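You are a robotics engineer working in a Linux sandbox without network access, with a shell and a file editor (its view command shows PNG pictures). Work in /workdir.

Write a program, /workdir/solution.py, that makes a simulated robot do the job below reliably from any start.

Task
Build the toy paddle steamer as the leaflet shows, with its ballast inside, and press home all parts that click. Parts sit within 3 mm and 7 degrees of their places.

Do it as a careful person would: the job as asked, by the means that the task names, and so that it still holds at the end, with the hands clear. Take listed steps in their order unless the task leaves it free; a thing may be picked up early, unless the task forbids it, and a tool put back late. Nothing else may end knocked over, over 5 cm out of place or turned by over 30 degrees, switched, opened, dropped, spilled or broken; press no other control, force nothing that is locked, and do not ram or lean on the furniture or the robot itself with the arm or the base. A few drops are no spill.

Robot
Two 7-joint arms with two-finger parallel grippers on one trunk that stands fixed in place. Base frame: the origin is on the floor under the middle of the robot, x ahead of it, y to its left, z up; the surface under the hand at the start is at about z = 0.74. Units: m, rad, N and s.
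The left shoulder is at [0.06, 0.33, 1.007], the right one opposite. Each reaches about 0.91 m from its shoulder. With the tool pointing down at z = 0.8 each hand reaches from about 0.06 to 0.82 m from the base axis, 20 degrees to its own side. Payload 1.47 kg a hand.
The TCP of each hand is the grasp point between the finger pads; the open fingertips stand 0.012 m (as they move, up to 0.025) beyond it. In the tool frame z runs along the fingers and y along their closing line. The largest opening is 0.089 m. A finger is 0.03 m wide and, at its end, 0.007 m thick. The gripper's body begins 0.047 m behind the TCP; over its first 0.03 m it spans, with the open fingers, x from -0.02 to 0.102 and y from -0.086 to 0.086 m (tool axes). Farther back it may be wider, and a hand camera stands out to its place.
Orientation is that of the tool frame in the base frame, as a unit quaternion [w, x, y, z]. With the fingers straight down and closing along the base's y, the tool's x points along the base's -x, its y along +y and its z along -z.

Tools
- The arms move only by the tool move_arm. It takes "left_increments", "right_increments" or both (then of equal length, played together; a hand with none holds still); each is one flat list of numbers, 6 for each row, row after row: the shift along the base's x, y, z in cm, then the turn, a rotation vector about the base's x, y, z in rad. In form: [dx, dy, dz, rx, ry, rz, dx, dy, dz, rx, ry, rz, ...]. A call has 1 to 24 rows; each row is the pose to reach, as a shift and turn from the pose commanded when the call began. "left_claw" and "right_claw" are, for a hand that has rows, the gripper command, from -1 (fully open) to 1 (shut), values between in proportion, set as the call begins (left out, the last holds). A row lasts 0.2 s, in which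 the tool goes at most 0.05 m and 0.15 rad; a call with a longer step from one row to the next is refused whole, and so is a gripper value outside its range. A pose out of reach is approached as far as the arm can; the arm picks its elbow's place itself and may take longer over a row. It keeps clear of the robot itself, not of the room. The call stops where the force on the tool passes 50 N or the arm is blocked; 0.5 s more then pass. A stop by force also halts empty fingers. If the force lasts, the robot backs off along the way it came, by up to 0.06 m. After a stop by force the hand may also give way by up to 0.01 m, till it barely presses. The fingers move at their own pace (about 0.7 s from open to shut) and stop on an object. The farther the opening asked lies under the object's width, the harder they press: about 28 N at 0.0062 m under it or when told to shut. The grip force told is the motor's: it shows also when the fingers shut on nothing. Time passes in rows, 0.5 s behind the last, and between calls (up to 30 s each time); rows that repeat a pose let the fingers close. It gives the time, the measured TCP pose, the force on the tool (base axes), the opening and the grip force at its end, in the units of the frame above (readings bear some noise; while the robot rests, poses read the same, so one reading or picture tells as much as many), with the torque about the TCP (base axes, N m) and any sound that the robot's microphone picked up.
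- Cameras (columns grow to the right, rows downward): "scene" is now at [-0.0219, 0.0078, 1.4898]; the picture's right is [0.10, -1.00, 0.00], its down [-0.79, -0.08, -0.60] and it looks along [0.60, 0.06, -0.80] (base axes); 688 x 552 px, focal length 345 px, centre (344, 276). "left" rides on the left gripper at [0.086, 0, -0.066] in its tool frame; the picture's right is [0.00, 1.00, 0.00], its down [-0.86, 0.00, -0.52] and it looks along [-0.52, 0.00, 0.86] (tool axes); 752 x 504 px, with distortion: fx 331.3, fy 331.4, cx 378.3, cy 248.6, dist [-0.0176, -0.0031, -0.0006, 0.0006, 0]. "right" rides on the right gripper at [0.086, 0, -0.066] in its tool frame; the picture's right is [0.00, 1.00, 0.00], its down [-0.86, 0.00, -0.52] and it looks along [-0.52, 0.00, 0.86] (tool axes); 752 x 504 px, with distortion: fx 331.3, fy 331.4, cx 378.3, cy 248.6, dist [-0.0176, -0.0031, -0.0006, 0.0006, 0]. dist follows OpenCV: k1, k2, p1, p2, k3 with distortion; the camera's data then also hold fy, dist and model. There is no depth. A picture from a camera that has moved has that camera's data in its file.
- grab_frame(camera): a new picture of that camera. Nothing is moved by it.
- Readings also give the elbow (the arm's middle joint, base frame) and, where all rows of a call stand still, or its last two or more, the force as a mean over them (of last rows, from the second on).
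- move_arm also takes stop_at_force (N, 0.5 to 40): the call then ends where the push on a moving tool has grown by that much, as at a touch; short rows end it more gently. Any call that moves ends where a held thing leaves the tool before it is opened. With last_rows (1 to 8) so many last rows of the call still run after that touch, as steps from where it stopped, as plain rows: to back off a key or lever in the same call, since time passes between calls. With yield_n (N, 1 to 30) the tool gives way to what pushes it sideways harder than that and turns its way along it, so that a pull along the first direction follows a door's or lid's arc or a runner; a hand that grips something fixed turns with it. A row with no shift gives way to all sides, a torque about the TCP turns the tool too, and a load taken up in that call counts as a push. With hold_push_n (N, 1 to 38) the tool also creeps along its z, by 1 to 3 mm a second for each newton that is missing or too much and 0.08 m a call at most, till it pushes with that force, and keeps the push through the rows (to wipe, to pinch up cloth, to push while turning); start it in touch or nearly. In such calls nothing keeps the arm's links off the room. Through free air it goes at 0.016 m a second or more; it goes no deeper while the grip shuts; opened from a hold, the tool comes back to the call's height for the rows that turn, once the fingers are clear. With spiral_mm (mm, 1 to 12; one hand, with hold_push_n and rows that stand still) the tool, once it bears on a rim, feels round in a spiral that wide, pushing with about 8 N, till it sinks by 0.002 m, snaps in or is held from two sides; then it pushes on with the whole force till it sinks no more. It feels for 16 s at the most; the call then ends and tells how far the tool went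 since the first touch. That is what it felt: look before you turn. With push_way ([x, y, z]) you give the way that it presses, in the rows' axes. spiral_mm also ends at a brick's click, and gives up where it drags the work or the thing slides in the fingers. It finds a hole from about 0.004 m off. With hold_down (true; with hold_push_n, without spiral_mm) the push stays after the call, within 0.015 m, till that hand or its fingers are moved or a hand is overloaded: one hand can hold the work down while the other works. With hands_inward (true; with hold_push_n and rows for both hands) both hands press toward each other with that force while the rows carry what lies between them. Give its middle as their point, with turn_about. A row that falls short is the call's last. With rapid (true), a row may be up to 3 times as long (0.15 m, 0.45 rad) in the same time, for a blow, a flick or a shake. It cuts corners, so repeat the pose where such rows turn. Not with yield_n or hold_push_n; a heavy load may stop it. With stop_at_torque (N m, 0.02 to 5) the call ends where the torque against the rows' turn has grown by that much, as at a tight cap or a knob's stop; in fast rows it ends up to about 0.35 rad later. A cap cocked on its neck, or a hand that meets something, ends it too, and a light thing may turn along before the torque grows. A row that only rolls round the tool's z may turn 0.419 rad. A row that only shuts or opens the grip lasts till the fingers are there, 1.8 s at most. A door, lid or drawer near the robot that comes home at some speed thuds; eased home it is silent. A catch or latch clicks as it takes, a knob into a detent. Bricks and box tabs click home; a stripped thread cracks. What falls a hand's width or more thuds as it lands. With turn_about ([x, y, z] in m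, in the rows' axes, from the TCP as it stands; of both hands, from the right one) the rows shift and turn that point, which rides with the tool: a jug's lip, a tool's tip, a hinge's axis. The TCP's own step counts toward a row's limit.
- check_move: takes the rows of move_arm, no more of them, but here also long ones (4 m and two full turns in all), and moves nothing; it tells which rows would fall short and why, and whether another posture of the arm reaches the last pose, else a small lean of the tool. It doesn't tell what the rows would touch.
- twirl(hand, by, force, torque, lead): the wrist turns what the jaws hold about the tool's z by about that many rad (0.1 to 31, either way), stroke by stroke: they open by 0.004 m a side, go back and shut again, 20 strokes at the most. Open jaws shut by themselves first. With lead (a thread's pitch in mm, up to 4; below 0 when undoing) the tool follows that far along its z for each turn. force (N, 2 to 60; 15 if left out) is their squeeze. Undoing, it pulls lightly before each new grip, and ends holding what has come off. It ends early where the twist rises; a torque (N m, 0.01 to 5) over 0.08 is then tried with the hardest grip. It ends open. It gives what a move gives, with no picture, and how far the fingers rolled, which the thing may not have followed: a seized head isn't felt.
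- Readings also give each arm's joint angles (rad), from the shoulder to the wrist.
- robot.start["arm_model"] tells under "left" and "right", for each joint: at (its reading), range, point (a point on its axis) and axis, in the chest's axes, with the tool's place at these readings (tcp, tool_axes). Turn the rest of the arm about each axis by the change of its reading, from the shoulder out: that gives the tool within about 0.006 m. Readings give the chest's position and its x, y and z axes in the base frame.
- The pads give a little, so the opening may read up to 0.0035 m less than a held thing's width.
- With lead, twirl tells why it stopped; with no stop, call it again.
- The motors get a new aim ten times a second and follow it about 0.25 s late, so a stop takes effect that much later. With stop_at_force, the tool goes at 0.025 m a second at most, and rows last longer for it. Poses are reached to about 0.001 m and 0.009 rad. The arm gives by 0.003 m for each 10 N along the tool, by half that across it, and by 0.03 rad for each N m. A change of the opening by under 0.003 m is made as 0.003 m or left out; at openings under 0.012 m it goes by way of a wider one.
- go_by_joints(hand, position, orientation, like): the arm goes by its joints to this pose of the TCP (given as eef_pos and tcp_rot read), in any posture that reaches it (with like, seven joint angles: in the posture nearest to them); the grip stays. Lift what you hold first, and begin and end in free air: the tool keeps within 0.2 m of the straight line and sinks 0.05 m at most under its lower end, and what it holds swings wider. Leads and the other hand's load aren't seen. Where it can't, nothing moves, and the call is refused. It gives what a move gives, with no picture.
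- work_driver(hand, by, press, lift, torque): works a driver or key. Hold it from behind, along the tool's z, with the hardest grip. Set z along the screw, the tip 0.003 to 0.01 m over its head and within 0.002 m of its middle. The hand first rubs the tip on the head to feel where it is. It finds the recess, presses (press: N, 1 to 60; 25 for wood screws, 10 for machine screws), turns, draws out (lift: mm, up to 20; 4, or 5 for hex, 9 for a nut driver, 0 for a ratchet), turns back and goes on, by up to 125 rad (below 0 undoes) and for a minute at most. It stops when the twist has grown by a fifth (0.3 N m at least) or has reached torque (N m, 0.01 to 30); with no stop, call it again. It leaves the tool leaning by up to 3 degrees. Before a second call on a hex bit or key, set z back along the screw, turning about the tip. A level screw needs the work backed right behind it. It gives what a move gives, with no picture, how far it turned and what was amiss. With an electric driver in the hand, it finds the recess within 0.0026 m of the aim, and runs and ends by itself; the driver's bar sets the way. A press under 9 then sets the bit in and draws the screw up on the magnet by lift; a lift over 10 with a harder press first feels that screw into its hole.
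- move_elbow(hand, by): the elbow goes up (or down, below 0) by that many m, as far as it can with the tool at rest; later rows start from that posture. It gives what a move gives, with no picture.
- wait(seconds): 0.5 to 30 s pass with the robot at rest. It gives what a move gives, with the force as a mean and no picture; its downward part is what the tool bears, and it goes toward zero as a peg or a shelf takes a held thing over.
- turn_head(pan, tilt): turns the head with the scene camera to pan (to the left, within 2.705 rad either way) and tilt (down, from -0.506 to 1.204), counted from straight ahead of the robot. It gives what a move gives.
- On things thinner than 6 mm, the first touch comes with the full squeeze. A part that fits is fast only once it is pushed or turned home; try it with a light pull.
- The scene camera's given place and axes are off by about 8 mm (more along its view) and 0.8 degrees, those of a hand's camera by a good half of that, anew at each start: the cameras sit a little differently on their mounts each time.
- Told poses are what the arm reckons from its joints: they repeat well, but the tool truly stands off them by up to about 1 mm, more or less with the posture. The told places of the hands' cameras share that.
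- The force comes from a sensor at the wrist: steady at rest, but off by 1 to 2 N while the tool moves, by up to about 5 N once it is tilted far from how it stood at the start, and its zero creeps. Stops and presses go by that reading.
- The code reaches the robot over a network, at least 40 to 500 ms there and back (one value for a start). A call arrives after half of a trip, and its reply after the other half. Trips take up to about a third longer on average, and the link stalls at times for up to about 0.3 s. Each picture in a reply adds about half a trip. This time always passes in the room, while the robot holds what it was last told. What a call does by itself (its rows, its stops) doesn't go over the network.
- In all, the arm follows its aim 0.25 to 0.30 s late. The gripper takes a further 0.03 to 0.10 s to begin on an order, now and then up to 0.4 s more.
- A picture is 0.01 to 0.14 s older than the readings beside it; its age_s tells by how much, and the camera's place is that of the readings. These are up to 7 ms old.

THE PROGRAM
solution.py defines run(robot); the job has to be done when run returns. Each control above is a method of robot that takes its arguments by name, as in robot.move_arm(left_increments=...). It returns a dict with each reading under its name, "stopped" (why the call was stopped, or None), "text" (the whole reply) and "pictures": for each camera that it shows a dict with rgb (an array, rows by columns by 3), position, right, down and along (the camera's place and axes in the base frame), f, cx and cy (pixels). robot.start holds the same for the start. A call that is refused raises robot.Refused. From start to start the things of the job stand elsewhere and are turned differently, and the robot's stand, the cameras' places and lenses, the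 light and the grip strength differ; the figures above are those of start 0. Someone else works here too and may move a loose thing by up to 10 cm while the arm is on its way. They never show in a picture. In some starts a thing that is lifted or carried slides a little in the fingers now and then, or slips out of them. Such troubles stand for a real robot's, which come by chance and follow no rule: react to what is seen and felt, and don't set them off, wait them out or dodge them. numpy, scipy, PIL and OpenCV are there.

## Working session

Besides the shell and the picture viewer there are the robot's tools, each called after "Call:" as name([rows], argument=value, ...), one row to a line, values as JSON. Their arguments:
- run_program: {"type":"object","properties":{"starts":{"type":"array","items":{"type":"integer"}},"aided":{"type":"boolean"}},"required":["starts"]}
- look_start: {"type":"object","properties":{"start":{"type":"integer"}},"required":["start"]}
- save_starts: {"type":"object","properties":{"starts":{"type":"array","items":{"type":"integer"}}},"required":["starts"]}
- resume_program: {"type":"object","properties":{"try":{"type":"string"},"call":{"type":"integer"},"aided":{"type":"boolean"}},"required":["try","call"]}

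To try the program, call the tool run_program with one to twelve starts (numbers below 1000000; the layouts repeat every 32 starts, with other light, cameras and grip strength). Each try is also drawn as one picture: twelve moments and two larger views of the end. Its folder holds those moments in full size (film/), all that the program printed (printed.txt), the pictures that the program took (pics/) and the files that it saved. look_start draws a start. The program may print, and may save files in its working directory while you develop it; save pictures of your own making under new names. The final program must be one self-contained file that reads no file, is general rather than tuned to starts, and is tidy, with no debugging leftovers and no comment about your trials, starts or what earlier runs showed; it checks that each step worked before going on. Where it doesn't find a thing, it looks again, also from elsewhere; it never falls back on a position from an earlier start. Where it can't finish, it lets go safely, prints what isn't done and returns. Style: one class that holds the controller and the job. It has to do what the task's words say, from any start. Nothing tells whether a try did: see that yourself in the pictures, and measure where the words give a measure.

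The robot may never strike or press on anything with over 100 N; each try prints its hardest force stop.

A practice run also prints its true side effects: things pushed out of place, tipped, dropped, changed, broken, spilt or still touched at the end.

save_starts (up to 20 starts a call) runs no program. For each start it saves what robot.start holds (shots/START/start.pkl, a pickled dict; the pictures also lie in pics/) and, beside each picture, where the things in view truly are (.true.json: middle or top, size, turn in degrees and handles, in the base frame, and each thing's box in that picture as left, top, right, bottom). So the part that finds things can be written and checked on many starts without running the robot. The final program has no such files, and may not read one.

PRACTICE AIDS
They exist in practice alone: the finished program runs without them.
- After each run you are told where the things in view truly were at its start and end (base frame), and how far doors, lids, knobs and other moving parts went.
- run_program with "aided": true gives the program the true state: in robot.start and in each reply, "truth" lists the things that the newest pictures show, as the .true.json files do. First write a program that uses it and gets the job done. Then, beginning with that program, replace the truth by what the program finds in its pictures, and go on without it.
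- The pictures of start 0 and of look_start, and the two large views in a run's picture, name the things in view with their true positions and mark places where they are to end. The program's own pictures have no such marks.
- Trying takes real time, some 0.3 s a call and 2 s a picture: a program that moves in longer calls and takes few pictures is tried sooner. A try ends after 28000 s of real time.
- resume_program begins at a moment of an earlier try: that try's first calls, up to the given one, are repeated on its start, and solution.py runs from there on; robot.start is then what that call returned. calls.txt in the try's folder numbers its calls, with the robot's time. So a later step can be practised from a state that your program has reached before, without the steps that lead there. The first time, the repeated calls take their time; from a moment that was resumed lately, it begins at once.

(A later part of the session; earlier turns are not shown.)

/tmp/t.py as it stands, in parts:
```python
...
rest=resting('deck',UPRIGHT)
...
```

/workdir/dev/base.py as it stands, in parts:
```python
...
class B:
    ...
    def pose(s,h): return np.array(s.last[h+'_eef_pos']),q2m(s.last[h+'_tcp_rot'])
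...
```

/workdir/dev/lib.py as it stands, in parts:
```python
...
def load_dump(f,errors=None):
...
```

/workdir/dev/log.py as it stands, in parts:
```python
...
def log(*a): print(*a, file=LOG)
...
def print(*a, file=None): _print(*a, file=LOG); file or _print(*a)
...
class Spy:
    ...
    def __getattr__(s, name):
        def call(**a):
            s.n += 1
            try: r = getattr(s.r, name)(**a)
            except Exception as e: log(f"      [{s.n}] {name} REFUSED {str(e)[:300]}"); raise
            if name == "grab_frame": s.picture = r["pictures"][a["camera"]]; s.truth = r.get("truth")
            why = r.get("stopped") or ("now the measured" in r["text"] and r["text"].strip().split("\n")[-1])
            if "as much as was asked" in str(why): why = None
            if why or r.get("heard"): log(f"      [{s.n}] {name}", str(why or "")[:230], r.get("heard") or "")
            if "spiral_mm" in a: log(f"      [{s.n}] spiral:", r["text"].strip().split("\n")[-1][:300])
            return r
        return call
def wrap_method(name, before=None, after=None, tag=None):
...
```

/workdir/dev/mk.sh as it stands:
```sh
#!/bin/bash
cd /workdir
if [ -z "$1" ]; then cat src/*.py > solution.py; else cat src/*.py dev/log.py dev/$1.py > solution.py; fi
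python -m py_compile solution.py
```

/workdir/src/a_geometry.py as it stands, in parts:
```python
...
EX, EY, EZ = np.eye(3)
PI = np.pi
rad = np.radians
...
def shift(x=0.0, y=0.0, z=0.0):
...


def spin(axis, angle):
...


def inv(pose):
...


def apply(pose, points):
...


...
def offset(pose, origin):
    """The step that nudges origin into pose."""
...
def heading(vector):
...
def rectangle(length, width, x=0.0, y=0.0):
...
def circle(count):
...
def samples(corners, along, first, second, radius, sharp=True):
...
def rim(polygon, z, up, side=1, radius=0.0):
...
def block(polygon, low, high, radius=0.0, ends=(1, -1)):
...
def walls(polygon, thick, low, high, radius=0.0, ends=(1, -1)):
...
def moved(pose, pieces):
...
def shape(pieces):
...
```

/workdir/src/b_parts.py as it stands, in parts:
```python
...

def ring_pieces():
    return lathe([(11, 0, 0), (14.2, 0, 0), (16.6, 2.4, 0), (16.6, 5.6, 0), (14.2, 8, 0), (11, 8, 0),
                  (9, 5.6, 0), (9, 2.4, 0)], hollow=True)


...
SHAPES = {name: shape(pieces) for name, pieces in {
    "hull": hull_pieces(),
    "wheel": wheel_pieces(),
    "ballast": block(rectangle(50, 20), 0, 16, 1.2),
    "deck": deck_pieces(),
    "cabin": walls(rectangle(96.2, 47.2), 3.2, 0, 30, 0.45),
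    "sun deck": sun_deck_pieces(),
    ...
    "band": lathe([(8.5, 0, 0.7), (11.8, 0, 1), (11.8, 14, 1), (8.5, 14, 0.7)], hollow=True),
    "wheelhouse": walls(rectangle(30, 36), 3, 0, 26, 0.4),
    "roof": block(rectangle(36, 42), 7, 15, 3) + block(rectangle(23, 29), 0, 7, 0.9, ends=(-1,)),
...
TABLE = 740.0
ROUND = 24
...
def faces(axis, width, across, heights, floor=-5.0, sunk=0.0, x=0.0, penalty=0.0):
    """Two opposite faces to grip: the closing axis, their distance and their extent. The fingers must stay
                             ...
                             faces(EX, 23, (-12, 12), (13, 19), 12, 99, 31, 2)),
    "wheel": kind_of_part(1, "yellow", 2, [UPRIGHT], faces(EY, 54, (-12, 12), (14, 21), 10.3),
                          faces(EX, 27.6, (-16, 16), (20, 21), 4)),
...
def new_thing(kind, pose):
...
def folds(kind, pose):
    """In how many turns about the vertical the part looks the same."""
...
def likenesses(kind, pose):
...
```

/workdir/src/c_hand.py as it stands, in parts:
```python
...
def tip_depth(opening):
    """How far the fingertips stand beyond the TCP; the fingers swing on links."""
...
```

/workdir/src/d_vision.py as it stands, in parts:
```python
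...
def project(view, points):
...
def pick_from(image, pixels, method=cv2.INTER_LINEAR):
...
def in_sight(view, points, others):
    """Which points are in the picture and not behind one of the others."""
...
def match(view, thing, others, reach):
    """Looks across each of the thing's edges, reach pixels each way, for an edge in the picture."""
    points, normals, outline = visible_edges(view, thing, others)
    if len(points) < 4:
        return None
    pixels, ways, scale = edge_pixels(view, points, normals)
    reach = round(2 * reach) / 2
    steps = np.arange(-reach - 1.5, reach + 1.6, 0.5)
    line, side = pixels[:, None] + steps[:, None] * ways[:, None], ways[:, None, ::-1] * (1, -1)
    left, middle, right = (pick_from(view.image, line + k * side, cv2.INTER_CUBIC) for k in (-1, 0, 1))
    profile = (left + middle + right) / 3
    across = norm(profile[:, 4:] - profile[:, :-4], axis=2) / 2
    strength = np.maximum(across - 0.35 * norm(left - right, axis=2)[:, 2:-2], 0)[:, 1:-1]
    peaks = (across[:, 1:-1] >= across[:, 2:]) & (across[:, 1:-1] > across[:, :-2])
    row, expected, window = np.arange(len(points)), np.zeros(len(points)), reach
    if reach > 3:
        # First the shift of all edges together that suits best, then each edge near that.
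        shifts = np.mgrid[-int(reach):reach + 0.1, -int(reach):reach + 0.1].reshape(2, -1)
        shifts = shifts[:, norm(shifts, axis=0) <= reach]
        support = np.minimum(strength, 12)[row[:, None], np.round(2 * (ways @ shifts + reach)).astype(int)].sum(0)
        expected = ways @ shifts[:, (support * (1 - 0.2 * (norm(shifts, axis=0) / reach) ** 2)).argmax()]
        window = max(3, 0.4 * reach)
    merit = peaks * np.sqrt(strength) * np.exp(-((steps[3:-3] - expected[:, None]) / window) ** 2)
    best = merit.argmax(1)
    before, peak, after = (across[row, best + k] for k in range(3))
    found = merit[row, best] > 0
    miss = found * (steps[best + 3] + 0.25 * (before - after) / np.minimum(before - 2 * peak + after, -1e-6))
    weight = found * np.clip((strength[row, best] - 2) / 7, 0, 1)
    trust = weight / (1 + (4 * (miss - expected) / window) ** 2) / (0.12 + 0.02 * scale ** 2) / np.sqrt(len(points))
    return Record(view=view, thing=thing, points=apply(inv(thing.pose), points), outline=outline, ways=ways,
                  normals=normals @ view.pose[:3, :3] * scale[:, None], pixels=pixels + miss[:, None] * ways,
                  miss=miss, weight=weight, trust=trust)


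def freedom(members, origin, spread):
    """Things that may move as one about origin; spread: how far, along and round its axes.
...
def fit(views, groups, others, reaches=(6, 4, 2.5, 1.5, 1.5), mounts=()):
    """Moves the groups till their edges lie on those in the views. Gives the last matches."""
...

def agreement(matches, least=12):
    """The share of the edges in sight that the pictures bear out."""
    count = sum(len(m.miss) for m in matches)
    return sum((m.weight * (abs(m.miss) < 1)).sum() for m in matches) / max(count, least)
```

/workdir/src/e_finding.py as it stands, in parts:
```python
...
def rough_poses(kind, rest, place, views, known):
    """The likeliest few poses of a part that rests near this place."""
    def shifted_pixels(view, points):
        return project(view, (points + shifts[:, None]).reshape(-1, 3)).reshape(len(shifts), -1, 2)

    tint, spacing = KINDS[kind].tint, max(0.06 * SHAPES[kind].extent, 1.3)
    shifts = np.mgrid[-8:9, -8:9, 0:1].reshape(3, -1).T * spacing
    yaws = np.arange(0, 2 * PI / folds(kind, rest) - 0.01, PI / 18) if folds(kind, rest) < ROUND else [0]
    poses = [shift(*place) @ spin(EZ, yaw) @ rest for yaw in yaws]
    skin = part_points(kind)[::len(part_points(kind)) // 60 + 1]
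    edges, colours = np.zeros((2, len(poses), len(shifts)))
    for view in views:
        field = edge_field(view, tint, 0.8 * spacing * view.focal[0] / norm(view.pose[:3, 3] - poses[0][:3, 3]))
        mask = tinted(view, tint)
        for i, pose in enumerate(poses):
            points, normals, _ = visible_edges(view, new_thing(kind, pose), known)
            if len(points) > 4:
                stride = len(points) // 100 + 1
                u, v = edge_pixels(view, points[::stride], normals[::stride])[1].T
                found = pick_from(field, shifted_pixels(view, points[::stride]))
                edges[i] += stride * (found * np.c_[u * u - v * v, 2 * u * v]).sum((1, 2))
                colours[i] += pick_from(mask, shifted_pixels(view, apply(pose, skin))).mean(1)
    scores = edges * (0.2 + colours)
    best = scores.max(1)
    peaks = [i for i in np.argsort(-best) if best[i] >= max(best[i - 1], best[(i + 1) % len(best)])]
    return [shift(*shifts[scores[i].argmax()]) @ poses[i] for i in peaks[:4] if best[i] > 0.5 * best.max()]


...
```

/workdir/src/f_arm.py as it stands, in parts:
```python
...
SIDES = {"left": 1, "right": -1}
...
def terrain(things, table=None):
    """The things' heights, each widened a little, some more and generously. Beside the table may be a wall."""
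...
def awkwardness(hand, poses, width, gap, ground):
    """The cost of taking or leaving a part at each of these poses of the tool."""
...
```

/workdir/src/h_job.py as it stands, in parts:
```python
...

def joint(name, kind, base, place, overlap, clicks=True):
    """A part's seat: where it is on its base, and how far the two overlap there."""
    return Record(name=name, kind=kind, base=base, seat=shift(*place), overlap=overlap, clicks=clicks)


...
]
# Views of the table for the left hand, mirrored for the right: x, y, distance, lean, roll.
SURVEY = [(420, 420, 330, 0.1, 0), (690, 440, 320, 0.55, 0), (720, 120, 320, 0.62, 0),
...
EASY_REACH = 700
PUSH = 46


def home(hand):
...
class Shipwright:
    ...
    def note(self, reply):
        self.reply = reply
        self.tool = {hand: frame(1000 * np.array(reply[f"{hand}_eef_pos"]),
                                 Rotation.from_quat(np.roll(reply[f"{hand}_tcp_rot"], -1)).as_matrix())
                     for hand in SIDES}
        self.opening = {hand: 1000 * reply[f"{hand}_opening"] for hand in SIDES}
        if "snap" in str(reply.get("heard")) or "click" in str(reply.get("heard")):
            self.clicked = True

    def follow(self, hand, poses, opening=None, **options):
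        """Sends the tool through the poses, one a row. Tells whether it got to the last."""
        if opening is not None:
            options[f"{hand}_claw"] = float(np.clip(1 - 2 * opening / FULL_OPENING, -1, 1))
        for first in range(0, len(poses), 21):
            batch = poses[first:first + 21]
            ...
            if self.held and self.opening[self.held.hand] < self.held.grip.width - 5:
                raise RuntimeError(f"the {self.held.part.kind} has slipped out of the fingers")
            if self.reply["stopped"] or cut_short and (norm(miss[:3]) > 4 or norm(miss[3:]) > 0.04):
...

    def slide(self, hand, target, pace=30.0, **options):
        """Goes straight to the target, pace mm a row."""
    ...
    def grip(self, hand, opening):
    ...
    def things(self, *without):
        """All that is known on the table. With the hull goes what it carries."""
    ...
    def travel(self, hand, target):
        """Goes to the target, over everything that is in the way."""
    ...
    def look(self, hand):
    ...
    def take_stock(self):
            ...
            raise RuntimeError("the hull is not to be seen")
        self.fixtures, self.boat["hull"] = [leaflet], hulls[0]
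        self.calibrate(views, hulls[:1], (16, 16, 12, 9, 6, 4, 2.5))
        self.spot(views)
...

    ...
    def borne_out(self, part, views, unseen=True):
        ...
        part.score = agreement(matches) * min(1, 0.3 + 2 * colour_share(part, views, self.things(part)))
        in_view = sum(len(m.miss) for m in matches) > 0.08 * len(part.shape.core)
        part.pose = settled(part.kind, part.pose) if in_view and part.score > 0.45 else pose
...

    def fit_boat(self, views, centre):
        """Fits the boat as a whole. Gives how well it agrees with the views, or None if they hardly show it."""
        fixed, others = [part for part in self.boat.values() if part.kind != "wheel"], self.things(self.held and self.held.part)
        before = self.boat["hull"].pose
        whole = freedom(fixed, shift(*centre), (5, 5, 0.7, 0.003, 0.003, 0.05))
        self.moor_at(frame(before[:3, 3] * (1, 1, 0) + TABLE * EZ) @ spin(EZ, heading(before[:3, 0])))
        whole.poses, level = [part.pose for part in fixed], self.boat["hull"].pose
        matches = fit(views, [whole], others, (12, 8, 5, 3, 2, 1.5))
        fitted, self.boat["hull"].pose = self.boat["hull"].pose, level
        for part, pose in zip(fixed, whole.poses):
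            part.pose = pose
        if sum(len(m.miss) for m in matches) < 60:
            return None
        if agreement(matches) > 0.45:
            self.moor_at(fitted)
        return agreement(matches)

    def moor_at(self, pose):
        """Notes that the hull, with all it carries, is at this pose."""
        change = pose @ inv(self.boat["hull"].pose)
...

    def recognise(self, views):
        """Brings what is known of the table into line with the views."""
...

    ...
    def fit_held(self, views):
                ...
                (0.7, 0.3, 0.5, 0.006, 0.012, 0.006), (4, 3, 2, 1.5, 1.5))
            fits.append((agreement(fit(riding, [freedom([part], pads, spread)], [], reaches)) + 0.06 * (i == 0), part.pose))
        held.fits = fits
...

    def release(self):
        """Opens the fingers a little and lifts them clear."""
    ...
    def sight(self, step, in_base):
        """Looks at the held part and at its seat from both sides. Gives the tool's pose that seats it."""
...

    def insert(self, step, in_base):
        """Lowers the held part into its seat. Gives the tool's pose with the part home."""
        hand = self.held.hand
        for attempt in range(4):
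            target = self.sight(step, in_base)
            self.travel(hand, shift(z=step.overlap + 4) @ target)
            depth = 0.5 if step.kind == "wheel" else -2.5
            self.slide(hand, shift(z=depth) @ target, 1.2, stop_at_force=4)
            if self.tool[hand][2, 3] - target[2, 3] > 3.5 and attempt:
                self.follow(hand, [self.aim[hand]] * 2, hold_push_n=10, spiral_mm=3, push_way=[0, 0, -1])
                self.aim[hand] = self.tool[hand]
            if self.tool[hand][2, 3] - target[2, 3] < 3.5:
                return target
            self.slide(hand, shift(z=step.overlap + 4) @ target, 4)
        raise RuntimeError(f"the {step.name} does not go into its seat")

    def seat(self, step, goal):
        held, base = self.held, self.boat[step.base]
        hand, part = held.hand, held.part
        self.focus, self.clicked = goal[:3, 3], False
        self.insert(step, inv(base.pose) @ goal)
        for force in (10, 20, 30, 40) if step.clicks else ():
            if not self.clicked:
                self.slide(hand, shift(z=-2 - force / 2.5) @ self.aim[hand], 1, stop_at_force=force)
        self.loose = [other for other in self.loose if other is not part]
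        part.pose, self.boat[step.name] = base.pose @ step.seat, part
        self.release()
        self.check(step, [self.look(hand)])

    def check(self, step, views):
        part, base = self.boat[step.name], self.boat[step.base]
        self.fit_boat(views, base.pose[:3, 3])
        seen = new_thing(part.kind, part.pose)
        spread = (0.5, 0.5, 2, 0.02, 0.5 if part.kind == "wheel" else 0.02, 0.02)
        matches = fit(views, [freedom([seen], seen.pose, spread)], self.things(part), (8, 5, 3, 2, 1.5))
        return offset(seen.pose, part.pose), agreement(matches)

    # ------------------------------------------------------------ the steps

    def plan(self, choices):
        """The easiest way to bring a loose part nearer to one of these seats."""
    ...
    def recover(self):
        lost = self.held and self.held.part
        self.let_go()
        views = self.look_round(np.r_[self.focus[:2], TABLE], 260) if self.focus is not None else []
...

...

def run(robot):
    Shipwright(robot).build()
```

```bash
cd /workdir && python - <<'E'
import re
def sub(f,a,b,n=1):
    s=open(f).read(); assert s.count(a)>=1,(f,a); open(f,'w').write(s.replace(a,b) if n==0 else s.replace(a,b,n))
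f='src/d_vision.py'
sub(f,'''    """Looks across each of the thing's edges, reach pixels each way, for an edge in the picture."""''',
'''    """Looks across each of the thing's edges for an edge in the picture: reach pixels each way, more if it is close."""''')
sub(f,"    reach = round(2 * reach) / 2\n","    reach = round(2 * reach * np.clip(np.median(scale) / 2.2, 1, 2.5)) / 2\n")
sub(f,'''        # First the shift of all edges together that suits best, then each edge near that.
        shifts = np.mgrid[-int(reach):reach + 0.1, -int(reach):reach + 0.1].reshape(2, -1)
        shifts = shifts[:, norm(shifts, axis=0) <= reach]
        support = np.minimum(strength, 12)[row[:, None], np.round(2 * (ways @ shifts + reach)).astype(int)].sum(0)
        expected = ways @ shifts[:, (support * (1 - 0.2 * (norm(shifts, axis=0) / reach) ** 2)).argmax()]
        window = max(3, 0.4 * reach)
''','''        # First the shift and turn of all edges together that suit best, then each edge near that.
        arms = pixels - pixels.mean(0)
        effects = np.c_[ways, (arms * side[:, 0]).sum(1) / max(norm(arms, axis=1).max(), 2 * reach)]
        moves = (np.mgrid[-8:9, -8:9, -8:9:2] * max(1, reach / 8)).reshape(3, -1)
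        sizes = (norm(moves[:2], axis=0) + abs(moves[2])) / reach
        moves, some = moves[:, sizes <= 1], row[::len(row) // 250 + 1]
        support = np.minimum(strength, 12)[some[:, None], np.round(2 * (effects[some] @ moves + reach)).astype(int)]
        expected = effects @ moves[:, (support.sum(0) * (1 - 0.2 * sizes[sizes <= 1] ** 2)).argmax()]
        window = max(3, 0.4 * reach)
''')
sub(f,"miss=miss, weight=weight, trust=trust)","borne=weight * (abs(miss) < np.maximum(1, 0.35 * scale)), trust=trust)")
sub(f,'''    count = sum(len(m.miss) for m in matches)
    return sum((m.weight * (abs(m.miss) < 1)).sum() for m in matches) / max(count, least)''',
'''    return sum(m.borne.sum() for m in matches) / max(edge_count(matches), least)''')
sub(f,'''def agreement(matches''','''def edge_count(matches):
    return sum(len(m.points) for m in matches)


def agreement(matches''')
f='src/e_finding.py'
sub(f,"    yaws = np.arange(0, 2 * PI / folds(kind, rest) - 0.01, PI / 18) if folds(kind, rest) < ROUND else [0]\n",
"    step = PI / 36 if SHAPES[kind].extent > 80 else PI / 18\n    yaws = np.arange(0, 2 * PI / folds(kind, rest) - 0.01, step) if folds(kind, rest) < ROUND else [0]\n")
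f='src/b_parts.py'
sub(f,'''    "ballast": block(rectangle(50, 20), 0, 16, 1.2),''','''    "ballast": block(rectangle(50, 20), 0, 16, 1.3) + rim(rectangle(49.8, 19.8), 15, 1),''')
E
cat > /tmp/t2.py <<'E'
exec(open('/workdir/dev/lib.py').read())
# measure portholes
def ortho(v,P,origin,u,w,su,sw,res=8):
    a,b=np.meshgrid(np.arange(su[0],su[1],1/res),np.arange(sw[1],sw[0],-1/res))
    X=apply(P,origin+a.reshape(-1,1)*u+b.reshape(-1,1)*w)
    return pick_from(v.image,project(v,X).reshape(*a.shape,2),cv2.INTER_CUBIC)[:,:,::-1].clip(0,255).astype(np.uint8)
out=[]
for f in sorted(glob.glob('/workdir/runs/008_start[012]/v*.pkl')):
    v=load_dump(f)
    for t in v.things:
        if t.kind in('cabin','wheelhouse'):
            L,W,H=(96.2,47.2,30) if t.kind=='cabin' else (30,36,26)
            e=apply(inv(t.pose),v.pose[:3,3])
            for n,u,hw,hl in((EY,EX,W/2,L/2),(-EY,-EX,W/2,L/2),(EX,EY,L/2,W/2),(-EX,-EY,L/2,W/2)):
                c=n*hw+H/2*EZ; d=e-c
                q=(d@n)/norm(d)**2*331
                pts=np.array([c+a*u*hl*.9+b*EZ*H*.4 for a in(-1,0,1) for b in(-1,1)])+n
                if q>1.0 and in_sight(v,apply(t.pose,pts),v.things).all(): out.append((q,t.kind,tuple(n),f,ortho(v,t.pose,n*hw,u,EZ,(-50,50),(-2,32))))
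ims=[]
for k in('cabin','wheelhouse'):
  for n in((0,1,0),(0,-1,0),(1,0,0),(-1,0,0)):
    b=sorted([o for o in out if o[1]==k and np.allclose(o[2],n)],key=lambda o:-o[0])
    if b:
        print(k,n,b[0][0],b[0][3]); im=b[0][4].copy()
        for x in range(0,800,80): im[:8,x]=255
        for z in range(0,31,5): im[(32-z)*8,:8]=255
        ims.append(im)
while len(ims)%2: ims.append(ims[0]*0)
cv2.imwrite('/tmp/m.png',np.vstack([np.hstack(ims[i:i+2]) for i in range(0,len(ims),2)]))
E
python /tmp/t.py | head -12; python /tmp/t2.py
```

```text
['leaflet', 'holder', 'sun deck', 'wheel', 'cabin', 'roof', 'ring', 'lamp', 'funnel', 'funnel', 'mast', 'band', 'band', 'barrel', 'wheelhouse', 'ballast', 'barrel', 'hull']
[758.08 437.32] ['v0011_survey', 'v0013_survey', 'v0019_survey']
cabin (0, -1, 0) 2.245010522246091 /workdir/runs/008_start1/v0168_sight_aft_funnel.pkl
cabin (1, 0, 0) 3.740875202678845 /workdir/runs/008_start1/v0126_sight_long_cabin.pkl
cabin (-1, 0, 0) 3.5325130564154947 /workdir/runs/008_start0/v0308_sight_long_cabin.pkl
wheelhouse (0, -1, 0) 1.0363724458334629 /workdir/runs/008_start0/v0280_pick_deck.pkl
wheelhouse (1, 0, 0) 1.0598374528166021 /workdir/runs/008_start2/v0177_pick_funnel.pkl
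wheelhouse (-1, 0, 0) 1.0580846950779352 /workdir/runs/008_start1/v0051_survey.pklTraceback (most recent call last):
  File "/tmp/t.py", line 14, in <module>
    print('  ',P[:2,3],np.degrees(heading(P[:3,0])),t.pose[:3,3],round(agreement(ms,.25*len(t.shape.core)),2),round(colour_share(t,vs,K),2),[len(m.miss) for m in ms])
                                                                                                                                                 ^^^^^^
AttributeError: 'types.SimpleNamespace' object has no attribute 'miss'
```

View /tmp/m.png

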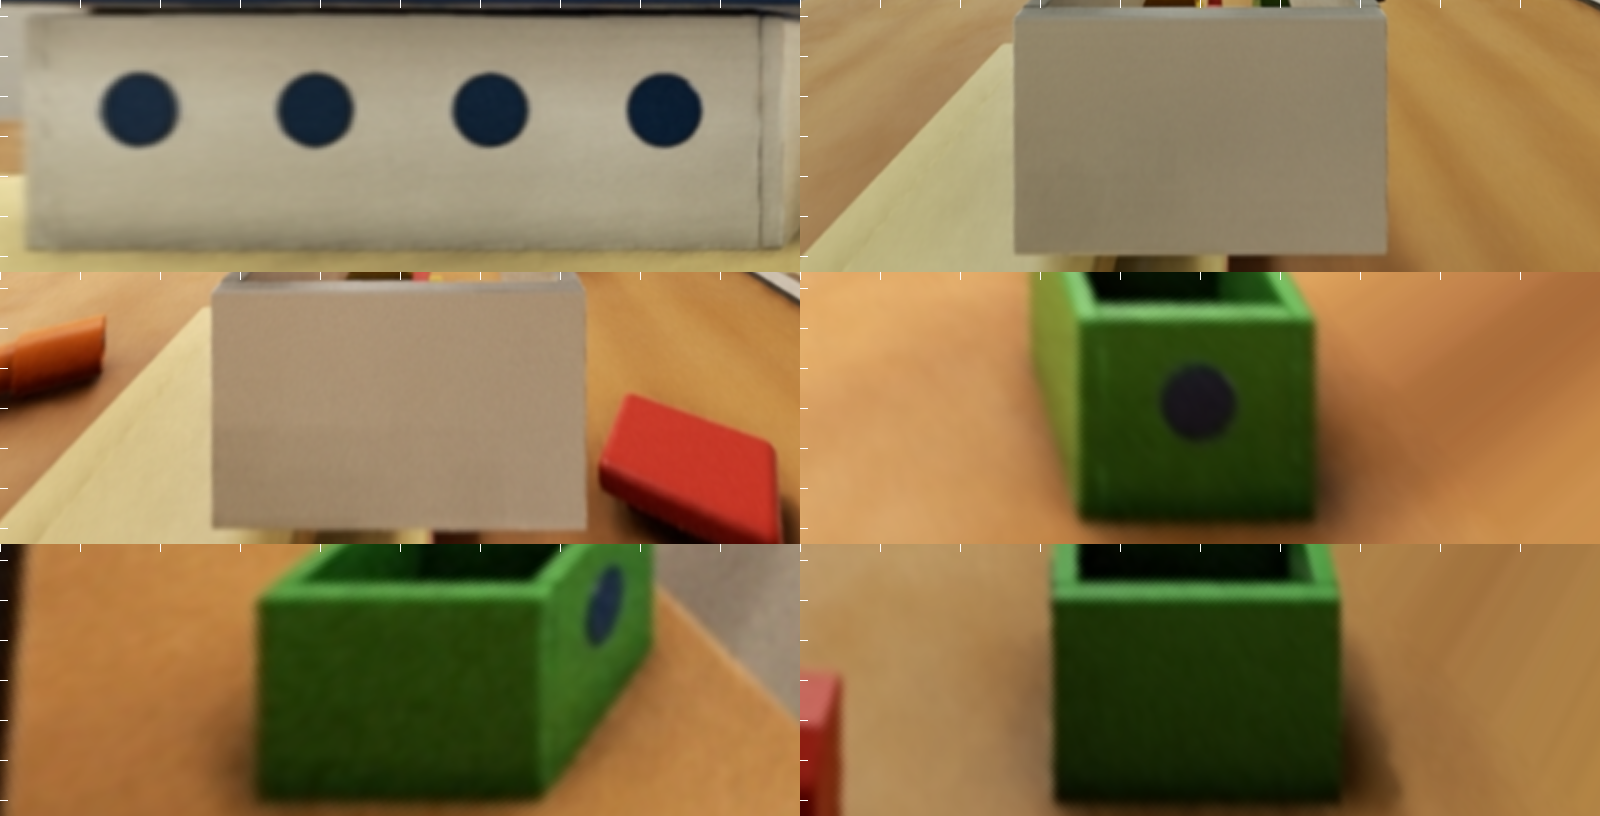

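```bash
cd /workdir && cat > dev/sub.py <<'E'
def sub(f,a,b,n=1):
    f='/workdir/'+f
    s=open(f).read(); assert s.count(a)>=1,(f,a); open(f,'w').write(s.replace(a,b) if n==0 else s.replace(a,b,n))
def between(f,a,b,new):
    f='/workdir/'+f
    s=open(f).read(); i=s.index(a); j=s.index(b,i) if b else len(s); open(f,'w').write(s[:i]+new+s[j:])
E
python - <<'E'
exec(open('/workdir/dev/sub.py').read())
f='src/b_parts.py'
sub(f,'''def ring_pieces():''','''def house_pieces(length, width, height, wall, portholes):
    out = circle(16)
    pane = samples(4.6 * out + (width / 2 + 0.3) * EZ, np.cross(EZ, out), out, EZ, 0)
    panes = sum((moved(shift(x, 0, 0.6 * height) @ spin(EX, side * PI / 2), pane) for x in portholes for side in (1, -1)), [])
    return walls(rectangle(length, width), wall, 0, height, 0.4) + panes


def ring_pieces():''')
sub(f,'walls(rectangle(96.2, 47.2), 3.2, 0, 30, 0.45)','house_pieces(96.1, 47.1, 30, 3.1, (-33, -11, 11, 33))')
sub(f,'walls(rectangle(30, 36), 3, 0, 26, 0.4)','house_pieces(30, 36, 26, 3, (0,))')
sub(f,'faces(EY, 54, (-12, 12), (14, 21), 10.3)','faces(EY, 54, (-12, 12), (14, 21), 12.3)')

f='src/h_job.py'
between(f,'def joint(','# Views of the table','''def joint(name, kind, base, place, overlap, press=None):
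    """A part's seat: where it is on its base, and how far the two overlap there. For a part that clicks, press
    gives the height at which the fingertips bear on it, their opening, and how far forward they stand."""
    return Record(name=name, kind=kind, base=base, seat=shift(*place), overlap=overlap, press=press)


# The leaflet's steps after the hull, in their order.
STEPS = [
    [joint("ballast", "ballast", "hull", (-16, 0, 3), 7)],
    [joint("paddle wheel", "wheel", "hull", (-140, 0, 29.7), 13)],
    [joint("main deck", "deck", "hull", (0, 0, 28), 7, (22, 20, -18))],
    [joint("long cabin", "cabin", "main deck", (-46.2, 0, 10), 12, (30, 37, 0))],
    [joint("sun deck", "sun deck", "long cabin", (0, 0, 22), 8, (12, 26, 0))],
    [joint("aft funnel", "funnel", "sun deck", (-37, 0, 12), 12, (46, 0, 0)),
     joint("fore funnel", "funnel", "sun deck", (-8, 0, 12), 12, (46, 0, 0))],
    [joint("aft band", "band", "aft funnel", (0, 0, 26.1), 20, (14, 19.5, 0)),
     joint("fore band", "band", "fore funnel", (0, 0, 26.1), 20, (14, 19.5, 0))],
    [joint("wheelhouse", "wheelhouse", "sun deck", (31, 0, 12), 8, (26, 26, 0))],
    [joint("roof", "roof", "wheelhouse", (0, 0, 19), 7, (15, 0, 0))],
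    [joint("life ring", "ring", "main deck", (75.8, 0, 10), 16, (8, 21, 0))],
    [joint("port barrel", "barrel", "main deck", (36, 18, 10), 9, (22, 0, 0)),
     joint("starboard barrel", "barrel", "main deck", (36, -18, 10), 9, (22, 0, 0))],
    [joint("mast", "mast", "main deck", (75.8, 0, 10.5), 15.5, (74, 0, 0))],
    [joint("mast lamp", "lamp", "mast", (0, 0, 63.5), 10.5, (18.5, 0, 0))],
]
''')
sub(f,'PUSH = 46\n','PUSH_IN_GRIP, PUSH_BY_TIPS = 25, 48\n')
sub(f,'''        self.opening = {hand: 1000 * reply[f"{hand}_opening"] for hand in SIDES}
''','''        self.opening = {hand: 1000 * reply[f"{hand}_opening"] for hand in SIDES}
        self.force = {hand: np.array(reply[f"{hand}_force"]) for hand in SIDES}
''')
sub(f,'''                raise RuntimeError(f"the {self.held.part.kind} has slipped out of the fingers")''',
'''                part = self.held.part
                self.focus = apply(self.tool[hand] @ self.held.in_tool, part.shape.middle)
                self.held, self.loose = None, [other for other in self.loose if other is not part]
                raise RuntimeError(f"the {part.kind} has slipped out of the fingers")''')
sub(f,'''        self.fixtures, self.boat["hull"] = [leaflet], hulls[0]
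''','''        self.fixtures, self.boat["hull"], hulls[0].aboard = [leaflet], hulls[0], np.eye(4)
''')
sub(f,"in_view = sum(len(m.miss) for m in matches) > ","in_view = edge_count(matches) > ")
between(f,'    def fit_boat(','    def recognise(','''    def fit_boat(self, views, centre):
        """Fits the boat as a whole. Gives how well it agrees with the views, or None if they hardly show it."""
        hull = self.boat["hull"]
        level = shift(*hull.pose[:2, 3], TABLE) @ spin(EZ, heading(hull.pose[:3, 0]))
        seen = [new_thing(part.kind, level @ part.aboard) for part in self.boat.values()]
        whole = freedom([part for part in seen if part.kind != "wheel"], shift(*centre), (5, 5, 0.7, 0.003, 0.003, 0.05))
        matches = fit(views, [whole], seen + self.things(hull, self.held and self.held.part), (12, 8, 5, 3, 2, 1.5))
        if edge_count(matches) < 60:
            return None
        if agreement(matches) > 0.45:
            self.moor_at(seen[0].pose)
        return agreement(matches)

    def moor_at(self, pose):
        """Notes that the hull, with all it carries, is at this pose."""
        for part in self.boat.values():
            part.pose = pose @ part.aboard

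''')
sub(f,"+ 0.06 * (i == 0)","+ 0.1 * (i == 0)")
between(f,'    def insert(','    # ------------------------------------------------------------ the steps','''    def insert(self, step, in_base):
        """Lowers the held part into its seat. Gives the tool's pose with the part home."""
        hand = self.held.hand
        for _ in range(3):
            target = self.sight(step, in_base)
            self.travel(hand, shift(z=step.overlap + 4) @ target)
            depth = 0.5 if step.kind == "wheel" else -2.5
            self.slide(hand, shift(z=depth) @ target, 1.2, stop_at_force=4)
            if self.tool[hand][2, 3] - target[2, 3] > 3.5 and step.kind != "wheel":
                self.follow(hand, [self.aim[hand]] * 2, hold_push_n=10, spiral_mm=3, push_way=[0, 0, -1])
                self.aim[hand] = self.tool[hand]
            if self.tool[hand][2, 3] - target[2, 3] < 3.5:
                return target
            self.slide(hand, shift(z=step.overlap + 4) @ target, 4)
        raise RuntimeError(f"the {step.name} does not go into its seat")

    def push(self, hand, force, lowest):
        """Pushes straight down, harder step by step, till the part clicks, and eases off again."""
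        zero, felt, start = self.force[hand], np.zeros(3), self.aim[hand]
        path = [start]
        while not self.clicked and felt[2] < force and self.tool[hand][2, 3] > lowest and len(path) < 20:
            path.append(shift(*0.3 * felt[:2], -min(3.5, 0.5 + (force - felt[2]) / 2)) @ self.aim[hand])
            if not self.follow(hand, path[-1:] * 2):
                break
            felt = self.force[hand] - zero
        self.slide(hand, self.tool[hand], 8)

    def press(self, step):
        """Presses a part home with the fingertips."""
        part, (height, opening, forward) = self.boat[step.name], step.press
        tips = shift(forward, 0, height + tip_depth(opening)) @ spin(EX, PI)
        poses = np.array([likeness @ tips @ spin(EZ, turn) for likeness in likenesses(part.kind, part.pose) for turn in (0, PI)])
        ground = terrain(self.things(), self.table)
        costs = {hand: awkwardness(hand, shift(z=1.5) @ poses, opening, 0, ground)
                 + norm(poses - self.tool[hand], axis=(1, 2)) / 500 for hand in SIDES}
        hand = min(SIDES, key=lambda hand: costs[hand].min())
        if costs[hand].min() == np.inf:
            raise RuntimeError(f"there is no way to press the {step.name}")
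        target = poses[costs[hand].argmin()]
        self.rest(next(other for other in SIDES if other != hand))
        self.travel(hand, shift(z=35) @ target)
        self.grip(hand, opening)
        before = part.pose
        self.fit_boat([self.look(hand)], part.pose[:3, 3])
        target = part.pose @ inv(before) @ target
        self.slide(hand, shift(z=8) @ target)
        self.slide(hand, shift(z=-2) @ target, 1.2, stop_at_force=4)
        self.push(hand, PUSH_BY_TIPS, target[2, 3] - 4)
        self.slide(hand, shift(z=35) @ self.aim[hand], 8)

    def seat(self, step, goal):
        held, base = self.held, self.boat[step.base]
        hand, part = held.hand, held.part
        self.focus, self.clicked = goal[:3, 3], False
        target = self.insert(step, inv(base.pose) @ goal)
        if step.press:
            self.push(hand, PUSH_IN_GRIP, target[2, 3] - 2)
        self.loose = [other for other in self.loose if other is not part]
        part.pose, part.aboard, self.boat[step.name] = base.pose @ step.seat, base.aboard @ step.seat, part
        self.release()
        self.check(step, [self.look(hand)])
        if step.press and not self.clicked:
            self.press(step)

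    def check(self, step, views):
        part, base = self.boat[step.name], self.boat[step.base]
        self.fit_boat(views, base.pose[:3, 3])
        fits = []
        for phase in rad(np.arange(-30, 30, 10)) if part.kind == "wheel" else (0,):
            seen = new_thing(part.kind, part.pose @ spin(EY, phase))
            spread = (0.5, 0.5, 1, 0.02, 0.1 if part.kind == "wheel" else 0.02, 0.02)
            matches = fit(views, [freedom([seen], seen.pose, spread)], self.things(part), (5, 3, 2, 1.5))
            fits.append((offset(seen.pose, part.pose), agreement(matches)))
        return max(fits, key=lambda entry: entry[1])

''')
sub(f,'''        lost = self.held and self.held.part
''','')
f='dev/log.py'
sub(f,'''def run(robot):''','''def pushed(S, m, r, hand, target, *a, **k):
    if getattr(S, "pushing", None) is not None: S.pushing.append((S.force[hand].round(0), round(float(S.tool[hand][2, 3] - S.low), 1)))
wrap_method("follow", after=pushed)
def pre_push(S, hand, force, lowest): S.pushing, S.low = [], lowest + (2 if S.held else 4)
def post_push(S, m, r, hand, force, lowest):
    P, S.pushing = S.pushing, None
    log(f"  push {'grip' if S.held else 'TIPS'}", "CLICK" if S.clicked else "none", " ".join(f"{f[2]:.0f}/{norm(f[:2]):.0f}@{z}" for f, z in P))
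wrap_method("push", pre_push, post_push)
wrap_method("press", tag=lambda S, step: "press_" + step.name)
def run(robot):''')
sub(f,'''            if "spiral_mm" in a: log(f"      [{s.n}] spiral:", r["text"].strip().split("\\n")[-1][:300])\n''','')
sub(f,'''log(f"      [{s.n}] {name}", str(why or "")[:230]''','''log(f"      [{s.n}] {'spiral' if 'spiral_mm' in a else name}", str(why or "").replace("; the commanded pose is now the measured one", "")[:230]''')
E
sed -i 's/len(m.miss)/len(m.points)/' /tmp/t.py; python /tmp/t.py | head -8; dev/mk.sh none
```

```text
['leaflet', 'holder', 'sun deck', 'wheel', 'cabin', 'roof', 'ring', 'lamp', 'funnel', 'funnel', 'mast', 'band', 'band', 'barrel', 'wheelhouse', 'ballast', 'barrel', 'hull']
[758.08 437.32] ['v0011_survey', 'v0013_survey', 'v0019_survey']
   [771.77 437.31] -5.000000000000009 [769.07 439.17 739.77] 0.77 0.83 [434, 509, 271]
[384.12 286.01] ['v0009_survey', 'v0030_survey', 'v0019_survey']
   [424.84 340.25] -110.00000000000004 [420.31 344.83 739.33] 0.08 0.17 [408, 362, 188]
   [404.58 333.5 ] -35.00000000000002 [409.23 338.01 734.3 ] 0.07 0.13 [445, 262, 86]
   [377.24 340.3 ] -155.00000000000003 [386.81 342.32 740.84] 0.07 0.11 [539, 233, 40]
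   [357.05 340.35] 0.0 [363.36 331.11 745.34] 0.13 0.13 [519, 139, 47][ WARN:0@5.522] global loadsave.cpp:1063 imwrite_ Unsupported depth image for selected encoder is fallbacked to CV_8U.
```

Call:
run_program(starts=[0,1,2,3,4,5], aided=true)

```text
start 0: the program ran to its end; ended at 1634 s after 653 calls; force stops 1, the hardest at 51 N; side effects: none; picture: runs/009_start0/film.png
truly, at the start (base frame, m): toy hull middle [0.56, 0.038, 0.76], turned -95.0 degrees; ballast block middle [0.562, 0.28, 0.748], turned -125.0 degrees; paddle wheel middle [0.43, 0.291, 0.762], turned -73.0 degrees; funnel band middle [0.382, -0.078, 0.747], turned -102.0 degrees; funnel band middle [0.596, -0.212, 0.747], turned -72.0 degrees; toy mast middle [0.699, -0.317, 0.781], turned -65.0 degrees; life ring middle [0.661, -0.219, 0.744], turned 84.0 degrees; main deck middle [0.769, 0.44, 0.753], turned -4.0 degrees; long cabin middle [0.51, 0.52, 0.755], turned 21.0 degrees; sun deck middle [0.405, 0.46, 0.752], turned -85.0 degrees; wheelhouse middle [0.684, 0.255, 0.753], turned 125.0 degrees; wheelhouse roof middle [0.673, 0.079, 0.747], turned -127.0 degrees; toy funnel middle [0.454, 0.143, 0.75], turned -154.0 degrees; toy barrel middle [0.482, -0.318, 0.749], turned -175.0 degrees; toy funnel middle [0.414, -0.375, 0.75], turned -157.0 degrees; toy barrel middle [0.702, -0.047, 0.749], turned 122.0 degrees
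truly, at the end (base frame, m): toy hull middle [0.58, 0.043, 0.76], turned -95.0 degrees; paddle wheel middle [0.59, 0.159, 0.77], turned -94.0 degrees; funnel band middle [0.584, 0.102, 0.846], turned -166.0 degrees; funnel band middle [0.581, 0.073, 0.846], turned -16.0 degrees; toy mast middle [0.699, -0.317, 0.781], turned -65.0 degrees; life ring middle [0.571, -0.056, 0.783], turned 92.0 degrees; main deck middle [0.578, 0.019, 0.782], turned -95.0 degrees; long cabin middle [0.581, 0.065, 0.794], turned -95.0 degrees; sun deck middle [0.581, 0.065, 0.813], turned -95.0 degrees; wheelhouse middle [0.579, 0.034, 0.826], turned 85.0 degrees; wheelhouse roof middle [0.579, 0.034, 0.841], turned 86.0 degrees; toy funnel middle [0.584, 0.102, 0.836], turned 146.0 degrees; toy barrel middle [0.38, 0.106, 0.749], turned 152.0 degrees; toy funnel middle [0.582, 0.073, 0.836], turned -94.0 degrees; toy barrel middle [0.702, -0.047, 0.749], turned 122.0 degrees; mast lamp middle [0.463, 0.03, 0.749], turned 60.0 degrees
Setback: the ring is not where it was.
Setback: the ring is not where it was.
Setback: the starboard barrel does not go into its seat.
Setback: the starboard barrel does not go into its seat.
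Setback: the starboard barrel does not go into its seat.
Setback: the starboard barrel does not go into its seat.
Giving up: the starboard barrel does not go into its seat.

start 1: the program ran to its end; ended at 1243 s after 643 calls; force stops 2, the hardest at 52 N; side effects: none; picture: runs/009_start1/film.png
truly, at the start (base frame, m): toy hull middle [0.528, 0.067, 0.76], turned -97.0 degrees; ballast block middle [0.666, -0.008, 0.748], turned 82.0 degrees; paddle wheel middle [0.388, 0.227, 0.762], turned -96.0 degrees; funnel band middle [0.517, -0.323, 0.747], turned 19.0 degrees; funnel band middle [0.618, -0.081, 0.747], turned -174.0 degrees; toy mast middle [0.661, -0.324, 0.781], turned -58.0 degrees; life ring middle [0.439, -0.131, 0.744], turned -85.0 degrees; main deck middle [0.701, 0.355, 0.753], turned 18.0 degrees; long cabin middle [0.49, 0.35, 0.755], turned -138.0 degrees; sun deck middle [0.462, 0.47, 0.752], turned -23.0 degrees; wheelhouse middle [0.62, 0.238, 0.753], turned 89.0 degrees; wheelhouse roof middle [0.63, -0.139, 0.747], turned 108.0 degrees; toy funnel middle [0.405, 0.065, 0.75], turned -3.0 degrees; toy barrel middle [0.55, -0.14, 0.749], turned 102.0 degrees; toy funnel middle [0.443, -0.339, 0.75], turned -143.0 degrees; toy barrel middle [0.445, -0.061, 0.749], turned 95.0 degrees
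truly, at the end (base frame, m): toy hull middle [0.533, 0.076, 0.76], turned -96.0 degrees; paddle wheel middle [0.546, 0.191, 0.77], turned -96.0 degrees; funnel band middle [0.539, 0.134, 0.846], turned 86.0 degrees; funnel band middle [0.536, 0.106, 0.846], turned -122.0 degrees; toy mast middle [0.524, -0.024, 0.816], turned -16.0 degrees; life ring middle [0.523, -0.024, 0.783], turned -76.0 degrees; main deck middle [0.531, 0.052, 0.782], turned -96.0 degrees; long cabin middle [0.536, 0.098, 0.794], turned 84.0 degrees; sun deck middle [0.536, 0.098, 0.813], turned -96.0 degrees; wheelhouse middle [0.532, 0.067, 0.826], turned -95.0 degrees; wheelhouse roof middle [0.532, 0.067, 0.842], turned 85.0 degrees; toy funnel middle [0.536, 0.106, 0.836], turned -125.0 degrees; toy barrel middle [0.545, 0.014, 0.79], turned -50.0 degrees; toy funnel middle [0.539, 0.134, 0.836], turned 145.0 degrees; toy barrel middle [0.509, 0.018, 0.79], turned -140.0 degrees; mast lamp middle [0.524, -0.024, 0.852], turned 80.0 degrees
Setback: the ballast is not where it was.
Setback: the ballast is not where it was.
Setback: the ring is not where it was.

start 2: the program ran to its end; ended at 969 s after 495 calls; force stops 1, the hardest at 51 N; side effects: none; picture: runs/009_start2/film.png
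truly, at the start (base frame, m): toy hull middle [0.595, 0.121, 0.76], turned -70.0 degrees; ballast block middle [0.472, 0.232, 0.748], turned -96.0 degrees; paddle wheel middle [0.526, 0.359, 0.762], turned -65.0 degrees; funnel band middle [0.413, 0.134, 0.747], turned -124.0 degrees; funnel band middle [0.545, -0.048, 0.747], turned 173.0 degrees; toy mast middle [0.551, -0.288, 0.781], turned -125.0 degrees; life ring middle [0.672, -0.155, 0.744], turned 88.0 degrees; main deck middle [0.752, 0.21, 0.753], turned -92.0 degrees; long cabin middle [0.583, 0.529, 0.755], turned 120.0 degrees; sun deck middle [0.454, 0.472, 0.752], turned 79.0 degrees; wheelhouse middle [0.401, -0.169, 0.753], turned 43.0 degrees; wheelhouse roof middle [0.733, -0.138, 0.747], turned -30.0 degrees; toy funnel middle [0.532, -0.126, 0.75], turned -169.0 degrees; toy barrel middle [0.63, -0.103, 0.749], turned 35.0 degrees; toy funnel middle [0.784, 0.055, 0.75], turned 131.0 degrees; toy barrel middle [0.465, -0.194, 0.749], turned 72.0 degrees
truly, at the end (base frame, m): 
Setback: the deck is not where it was.
Setback: the boat is not where it was.
Setback: the boat is not where it was.
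Setback: the roof is not where it was.
Setback: the boat is not where it was.
Setback: the boat is not where it was.
Giving up: the boat is not where it was.

start 3: the program ran to its end; ended at 1094 s after 578 calls; force stops 0; side effects: none; picture: runs/009_start3/film.png
truly, at the start (base frame, m): toy hull middle [0.615, 0.044, 0.76], turned 154.0 degrees; ballast block middle [0.465, -0.209, 0.748], turned -142.0 degrees; paddle wheel middle [0.41, 0.186, 0.762], turned -64.0 degrees; funnel band middle [0.673, -0.288, 0.747], turned 128.0 degrees; funnel band middle [0.424, -0.485, 0.747], turned -47.0 degrees; toy mast middle [0.701, -0.348, 0.781], turned -102.0 degrees; life ring middle [0.693, -0.097, 0.744], turned 175.0 degrees; main deck middle [0.71, 0.324, 0.753], turned 2.0 degrees; long cabin middle [0.541, 0.325, 0.755], turned 106.0 degrees; sun deck middle [0.412, 0.417, 0.752], turned 34.0 degrees; wheelhouse middle [0.464, -0.293, 0.753], turned 103.0 degrees; wheelhouse roof middle [0.465, -0.105, 0.747], turned 26.0 degrees; toy funnel middle [0.577, -0.323, 0.75], turned 68.0 degrees; toy barrel middle [0.422, 0.094, 0.749], turned 66.0 degrees; toy funnel middle [0.398, -0.391, 0.75], turned -70.0 degrees; toy barrel middle [0.534, -0.394, 0.749], turned -144.0 degrees
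truly, at the end (base frame, m): toy hull middle [0.6, 0.037, 0.76], turned 101.0 degrees; paddle wheel middle [0.625, -0.077, 0.77], turned -79.0 degrees; funnel band middle [0.612, -0.02, 0.846], turned -113.0 degrees; funnel band middle [0.606, 0.007, 0.846], turned 80.0 degrees; toy mast middle [0.581, 0.135, 0.816], turned -58.0 degrees; life ring middle [0.58, 0.135, 0.783], turned -148.0 degrees; main deck middle [0.596, 0.061, 0.782], turned 101.0 degrees; long cabin middle [0.605, 0.016, 0.794], turned 101.0 degrees; sun deck middle [0.605, 0.016, 0.813], turned 101.0 degrees; wheelhouse middle [0.599, 0.046, 0.826], turned -79.0 degrees; wheelhouse roof middle [0.599, 0.046, 0.841], turned 101.0 degrees; toy funnel middle [0.606, 0.008, 0.836], turned 112.0 degrees; toy barrel middle [0.606, 0.1, 0.79], turned 58.0 degrees; toy funnel middle [0.612, -0.02, 0.836], turned -79.0 degrees; toy barrel middle [0.559, 0.101, 0.79], turned 148.0 degrees; mast lamp middle [0.581, 0.135, 0.852], turned 179.0 degrees

start 4: the program ran to its end; ended at 824 s after 442 calls; force stops 1, the hardest at 51 N; side effects: none; picture: runs/009_start4/film.png
truly, at the start (base frame, m): toy hull middle [0.564, 0.016, 0.76], turned -90.0 degrees; ballast block middle [0.652, 0.183, 0.748], turned -15.0 degrees; paddle wheel middle [0.521, 0.27, 0.762], turned -106.0 degrees; funnel band middle [0.369, -0.194, 0.747], turned -160.0 degrees; funnel band middle [0.696, -0.044, 0.747], turned -86.0 degrees; toy mast middle [0.542, -0.337, 0.781], turned -121.0 degrees; life ring middle [0.769, -0.317, 0.744], turned -85.0 degrees; main deck middle [0.691, 0.335, 0.753], turned -78.0 degrees; long cabin middle [0.554, 0.484, 0.755], turned -79.0 degrees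; sun deck middle [0.393, 0.37, 0.752], turned -77.0 degrees; wheelhouse middle [0.435, -0.182, 0.753], turned 27.0 degrees; wheelhouse roof middle [0.445, 0.138, 0.747], turned 151.0 degrees; toy funnel middle [0.569, -0.185, 0.75], turned -19.0 degrees; toy barrel middle [0.443, -0.39, 0.749], turned 175.0 degrees; toy funnel middle [0.702, 0.069, 0.75], turned 1.0 degrees; toy barrel middle [0.484, 0.059, 0.749], turned 115.0 degrees
truly, at the end (base frame, m): toy hull middle [0.57, 0.017, 0.76], turned -91.0 degrees; paddle wheel middle [0.573, 0.133, 0.77], turned -91.0 degrees; funnel band middle [0.57, 0.047, 0.846], turned -176.0 degrees; funnel band middle [0.571, 0.077, 0.846], turned -60.0 degrees; toy mast middle [0.542, -0.337, 0.781], turned -121.0 degrees; life ring middle [0.769, -0.317, 0.744], turned -85.0 degrees; main deck middle [0.569, -0.007, 0.782], turned -91.0 degrees; long cabin middle [0.57, 0.039, 0.794], turned 89.0 degrees; sun deck middle [0.57, 0.039, 0.813], turned -91.0 degrees; wheelhouse middle [0.57, 0.008, 0.826], turned 89.0 degrees; wheelhouse roof middle [0.57, 0.008, 0.841], turned 88.0 degrees; toy funnel middle [0.571, 0.076, 0.836], turned 149.0 degrees; toy barrel middle [0.443, -0.39, 0.749], turned 175.0 degrees; toy funnel middle [0.57, 0.047, 0.836], turned -76.0 degrees; toy barrel middle [0.484, 0.059, 0.749], turned 115.0 degrees; mast lamp middle [0.393, -0.063, 0.749], turned -9.0 degrees
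Setback: the cabin has slipped out of the fingers.
Setback: the ring is not where it was.
Setback: the ring is not where it was.
Setback: the ring is not where it was.
Setback: the ring is not where it was.
Setback: the ring is not where it was.
Giving up: the ring is not where it was.

start 5: the program ran to its end; ended at 688 s after 324 calls; force stops 0; side effects: none; picture: runs/009_start5/film.png
truly, at the start (base frame, m): toy hull middle [0.647, 0.015, 0.76], turned -34.0 degrees; ballast block middle [0.474, -0.076, 0.748], turned -119.0 degrees; paddle wheel middle [0.447, 0.083, 0.762], turned -74.0 degrees; funnel band middle [0.621, -0.336, 0.747], turned -46.0 degrees; funnel band middle [0.652, -0.447, 0.747], turned -136.0 degrees; toy mast middle [0.742, -0.264, 0.781], turned -101.0 degrees; life ring middle [0.775, -0.196, 0.744], turned -7.0 degrees; main deck middle [0.76, 0.424, 0.753], turned 164.0 degrees; long cabin middle [0.667, 0.239, 0.755], turned 151.0 degrees; sun deck middle [0.45, 0.356, 0.752], turned 39.0 degrees; wheelhouse middle [0.532, -0.257, 0.753], turned 125.0 degrees; wheelhouse roof middle [0.515, -0.189, 0.747], turned -169.0 degrees; toy funnel middle [0.589, -0.202, 0.75], turned -13.0 degrees; toy barrel middle [0.726, -0.201, 0.749], turned -133.0 degrees; toy funnel middle [0.671, -0.137, 0.75], turned -66.0 degrees; toy barrel middle [0.672, -0.292, 0.749], turned -109.0 degrees
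truly, at the end (base frame, m): toy hull middle [0.615, 0.044, 0.76], turned -75.0 degrees; paddle wheel middle [0.586, 0.157, 0.77], turned -75.0 degrees; funnel band middle [0.621, -0.336, 0.747], turned -46.0 degrees; funnel band middle [0.652, -0.447, 0.747], turned -136.0 degrees; toy mast middle [0.742, -0.264, 0.781], turned -101.0 degrees; life ring middle [0.775, -0.196, 0.744], turned -7.0 degrees; main deck middle [0.621, 0.021, 0.782], turned -75.0 degrees; long cabin middle [0.61, 0.065, 0.795], turned 105.0 degrees; sun deck middle [0.45, 0.357, 0.752], turned 39.0 degrees; wheelhouse middle [0.532, -0.257, 0.753], turned 125.0 degrees; wheelhouse roof middle [0.515, -0.189, 0.747], turned -169.0 degrees; toy funnel middle [0.589, -0.202, 0.75], turned -13.0 degrees; toy barrel middle [0.726, -0.201, 0.749], turned -133.0 degrees; toy funnel middle [0.671, -0.137, 0.75], turned -66.0 degrees; toy barrel middle [0.672, -0.292, 0.749], turned -109.0 degrees; mast lamp middle [0.465, -0.324, 0.749], turned 64.0 degrees
Setback: the boat is not where it was.
Setback: the boat is not where it was.
Setback: the boat is not where it was.
Setback: the boat is not where it was.
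Setback: the boat is not where it was.
Setback: the boat is not where it was.
Giving up: the boat is not where it was.
```

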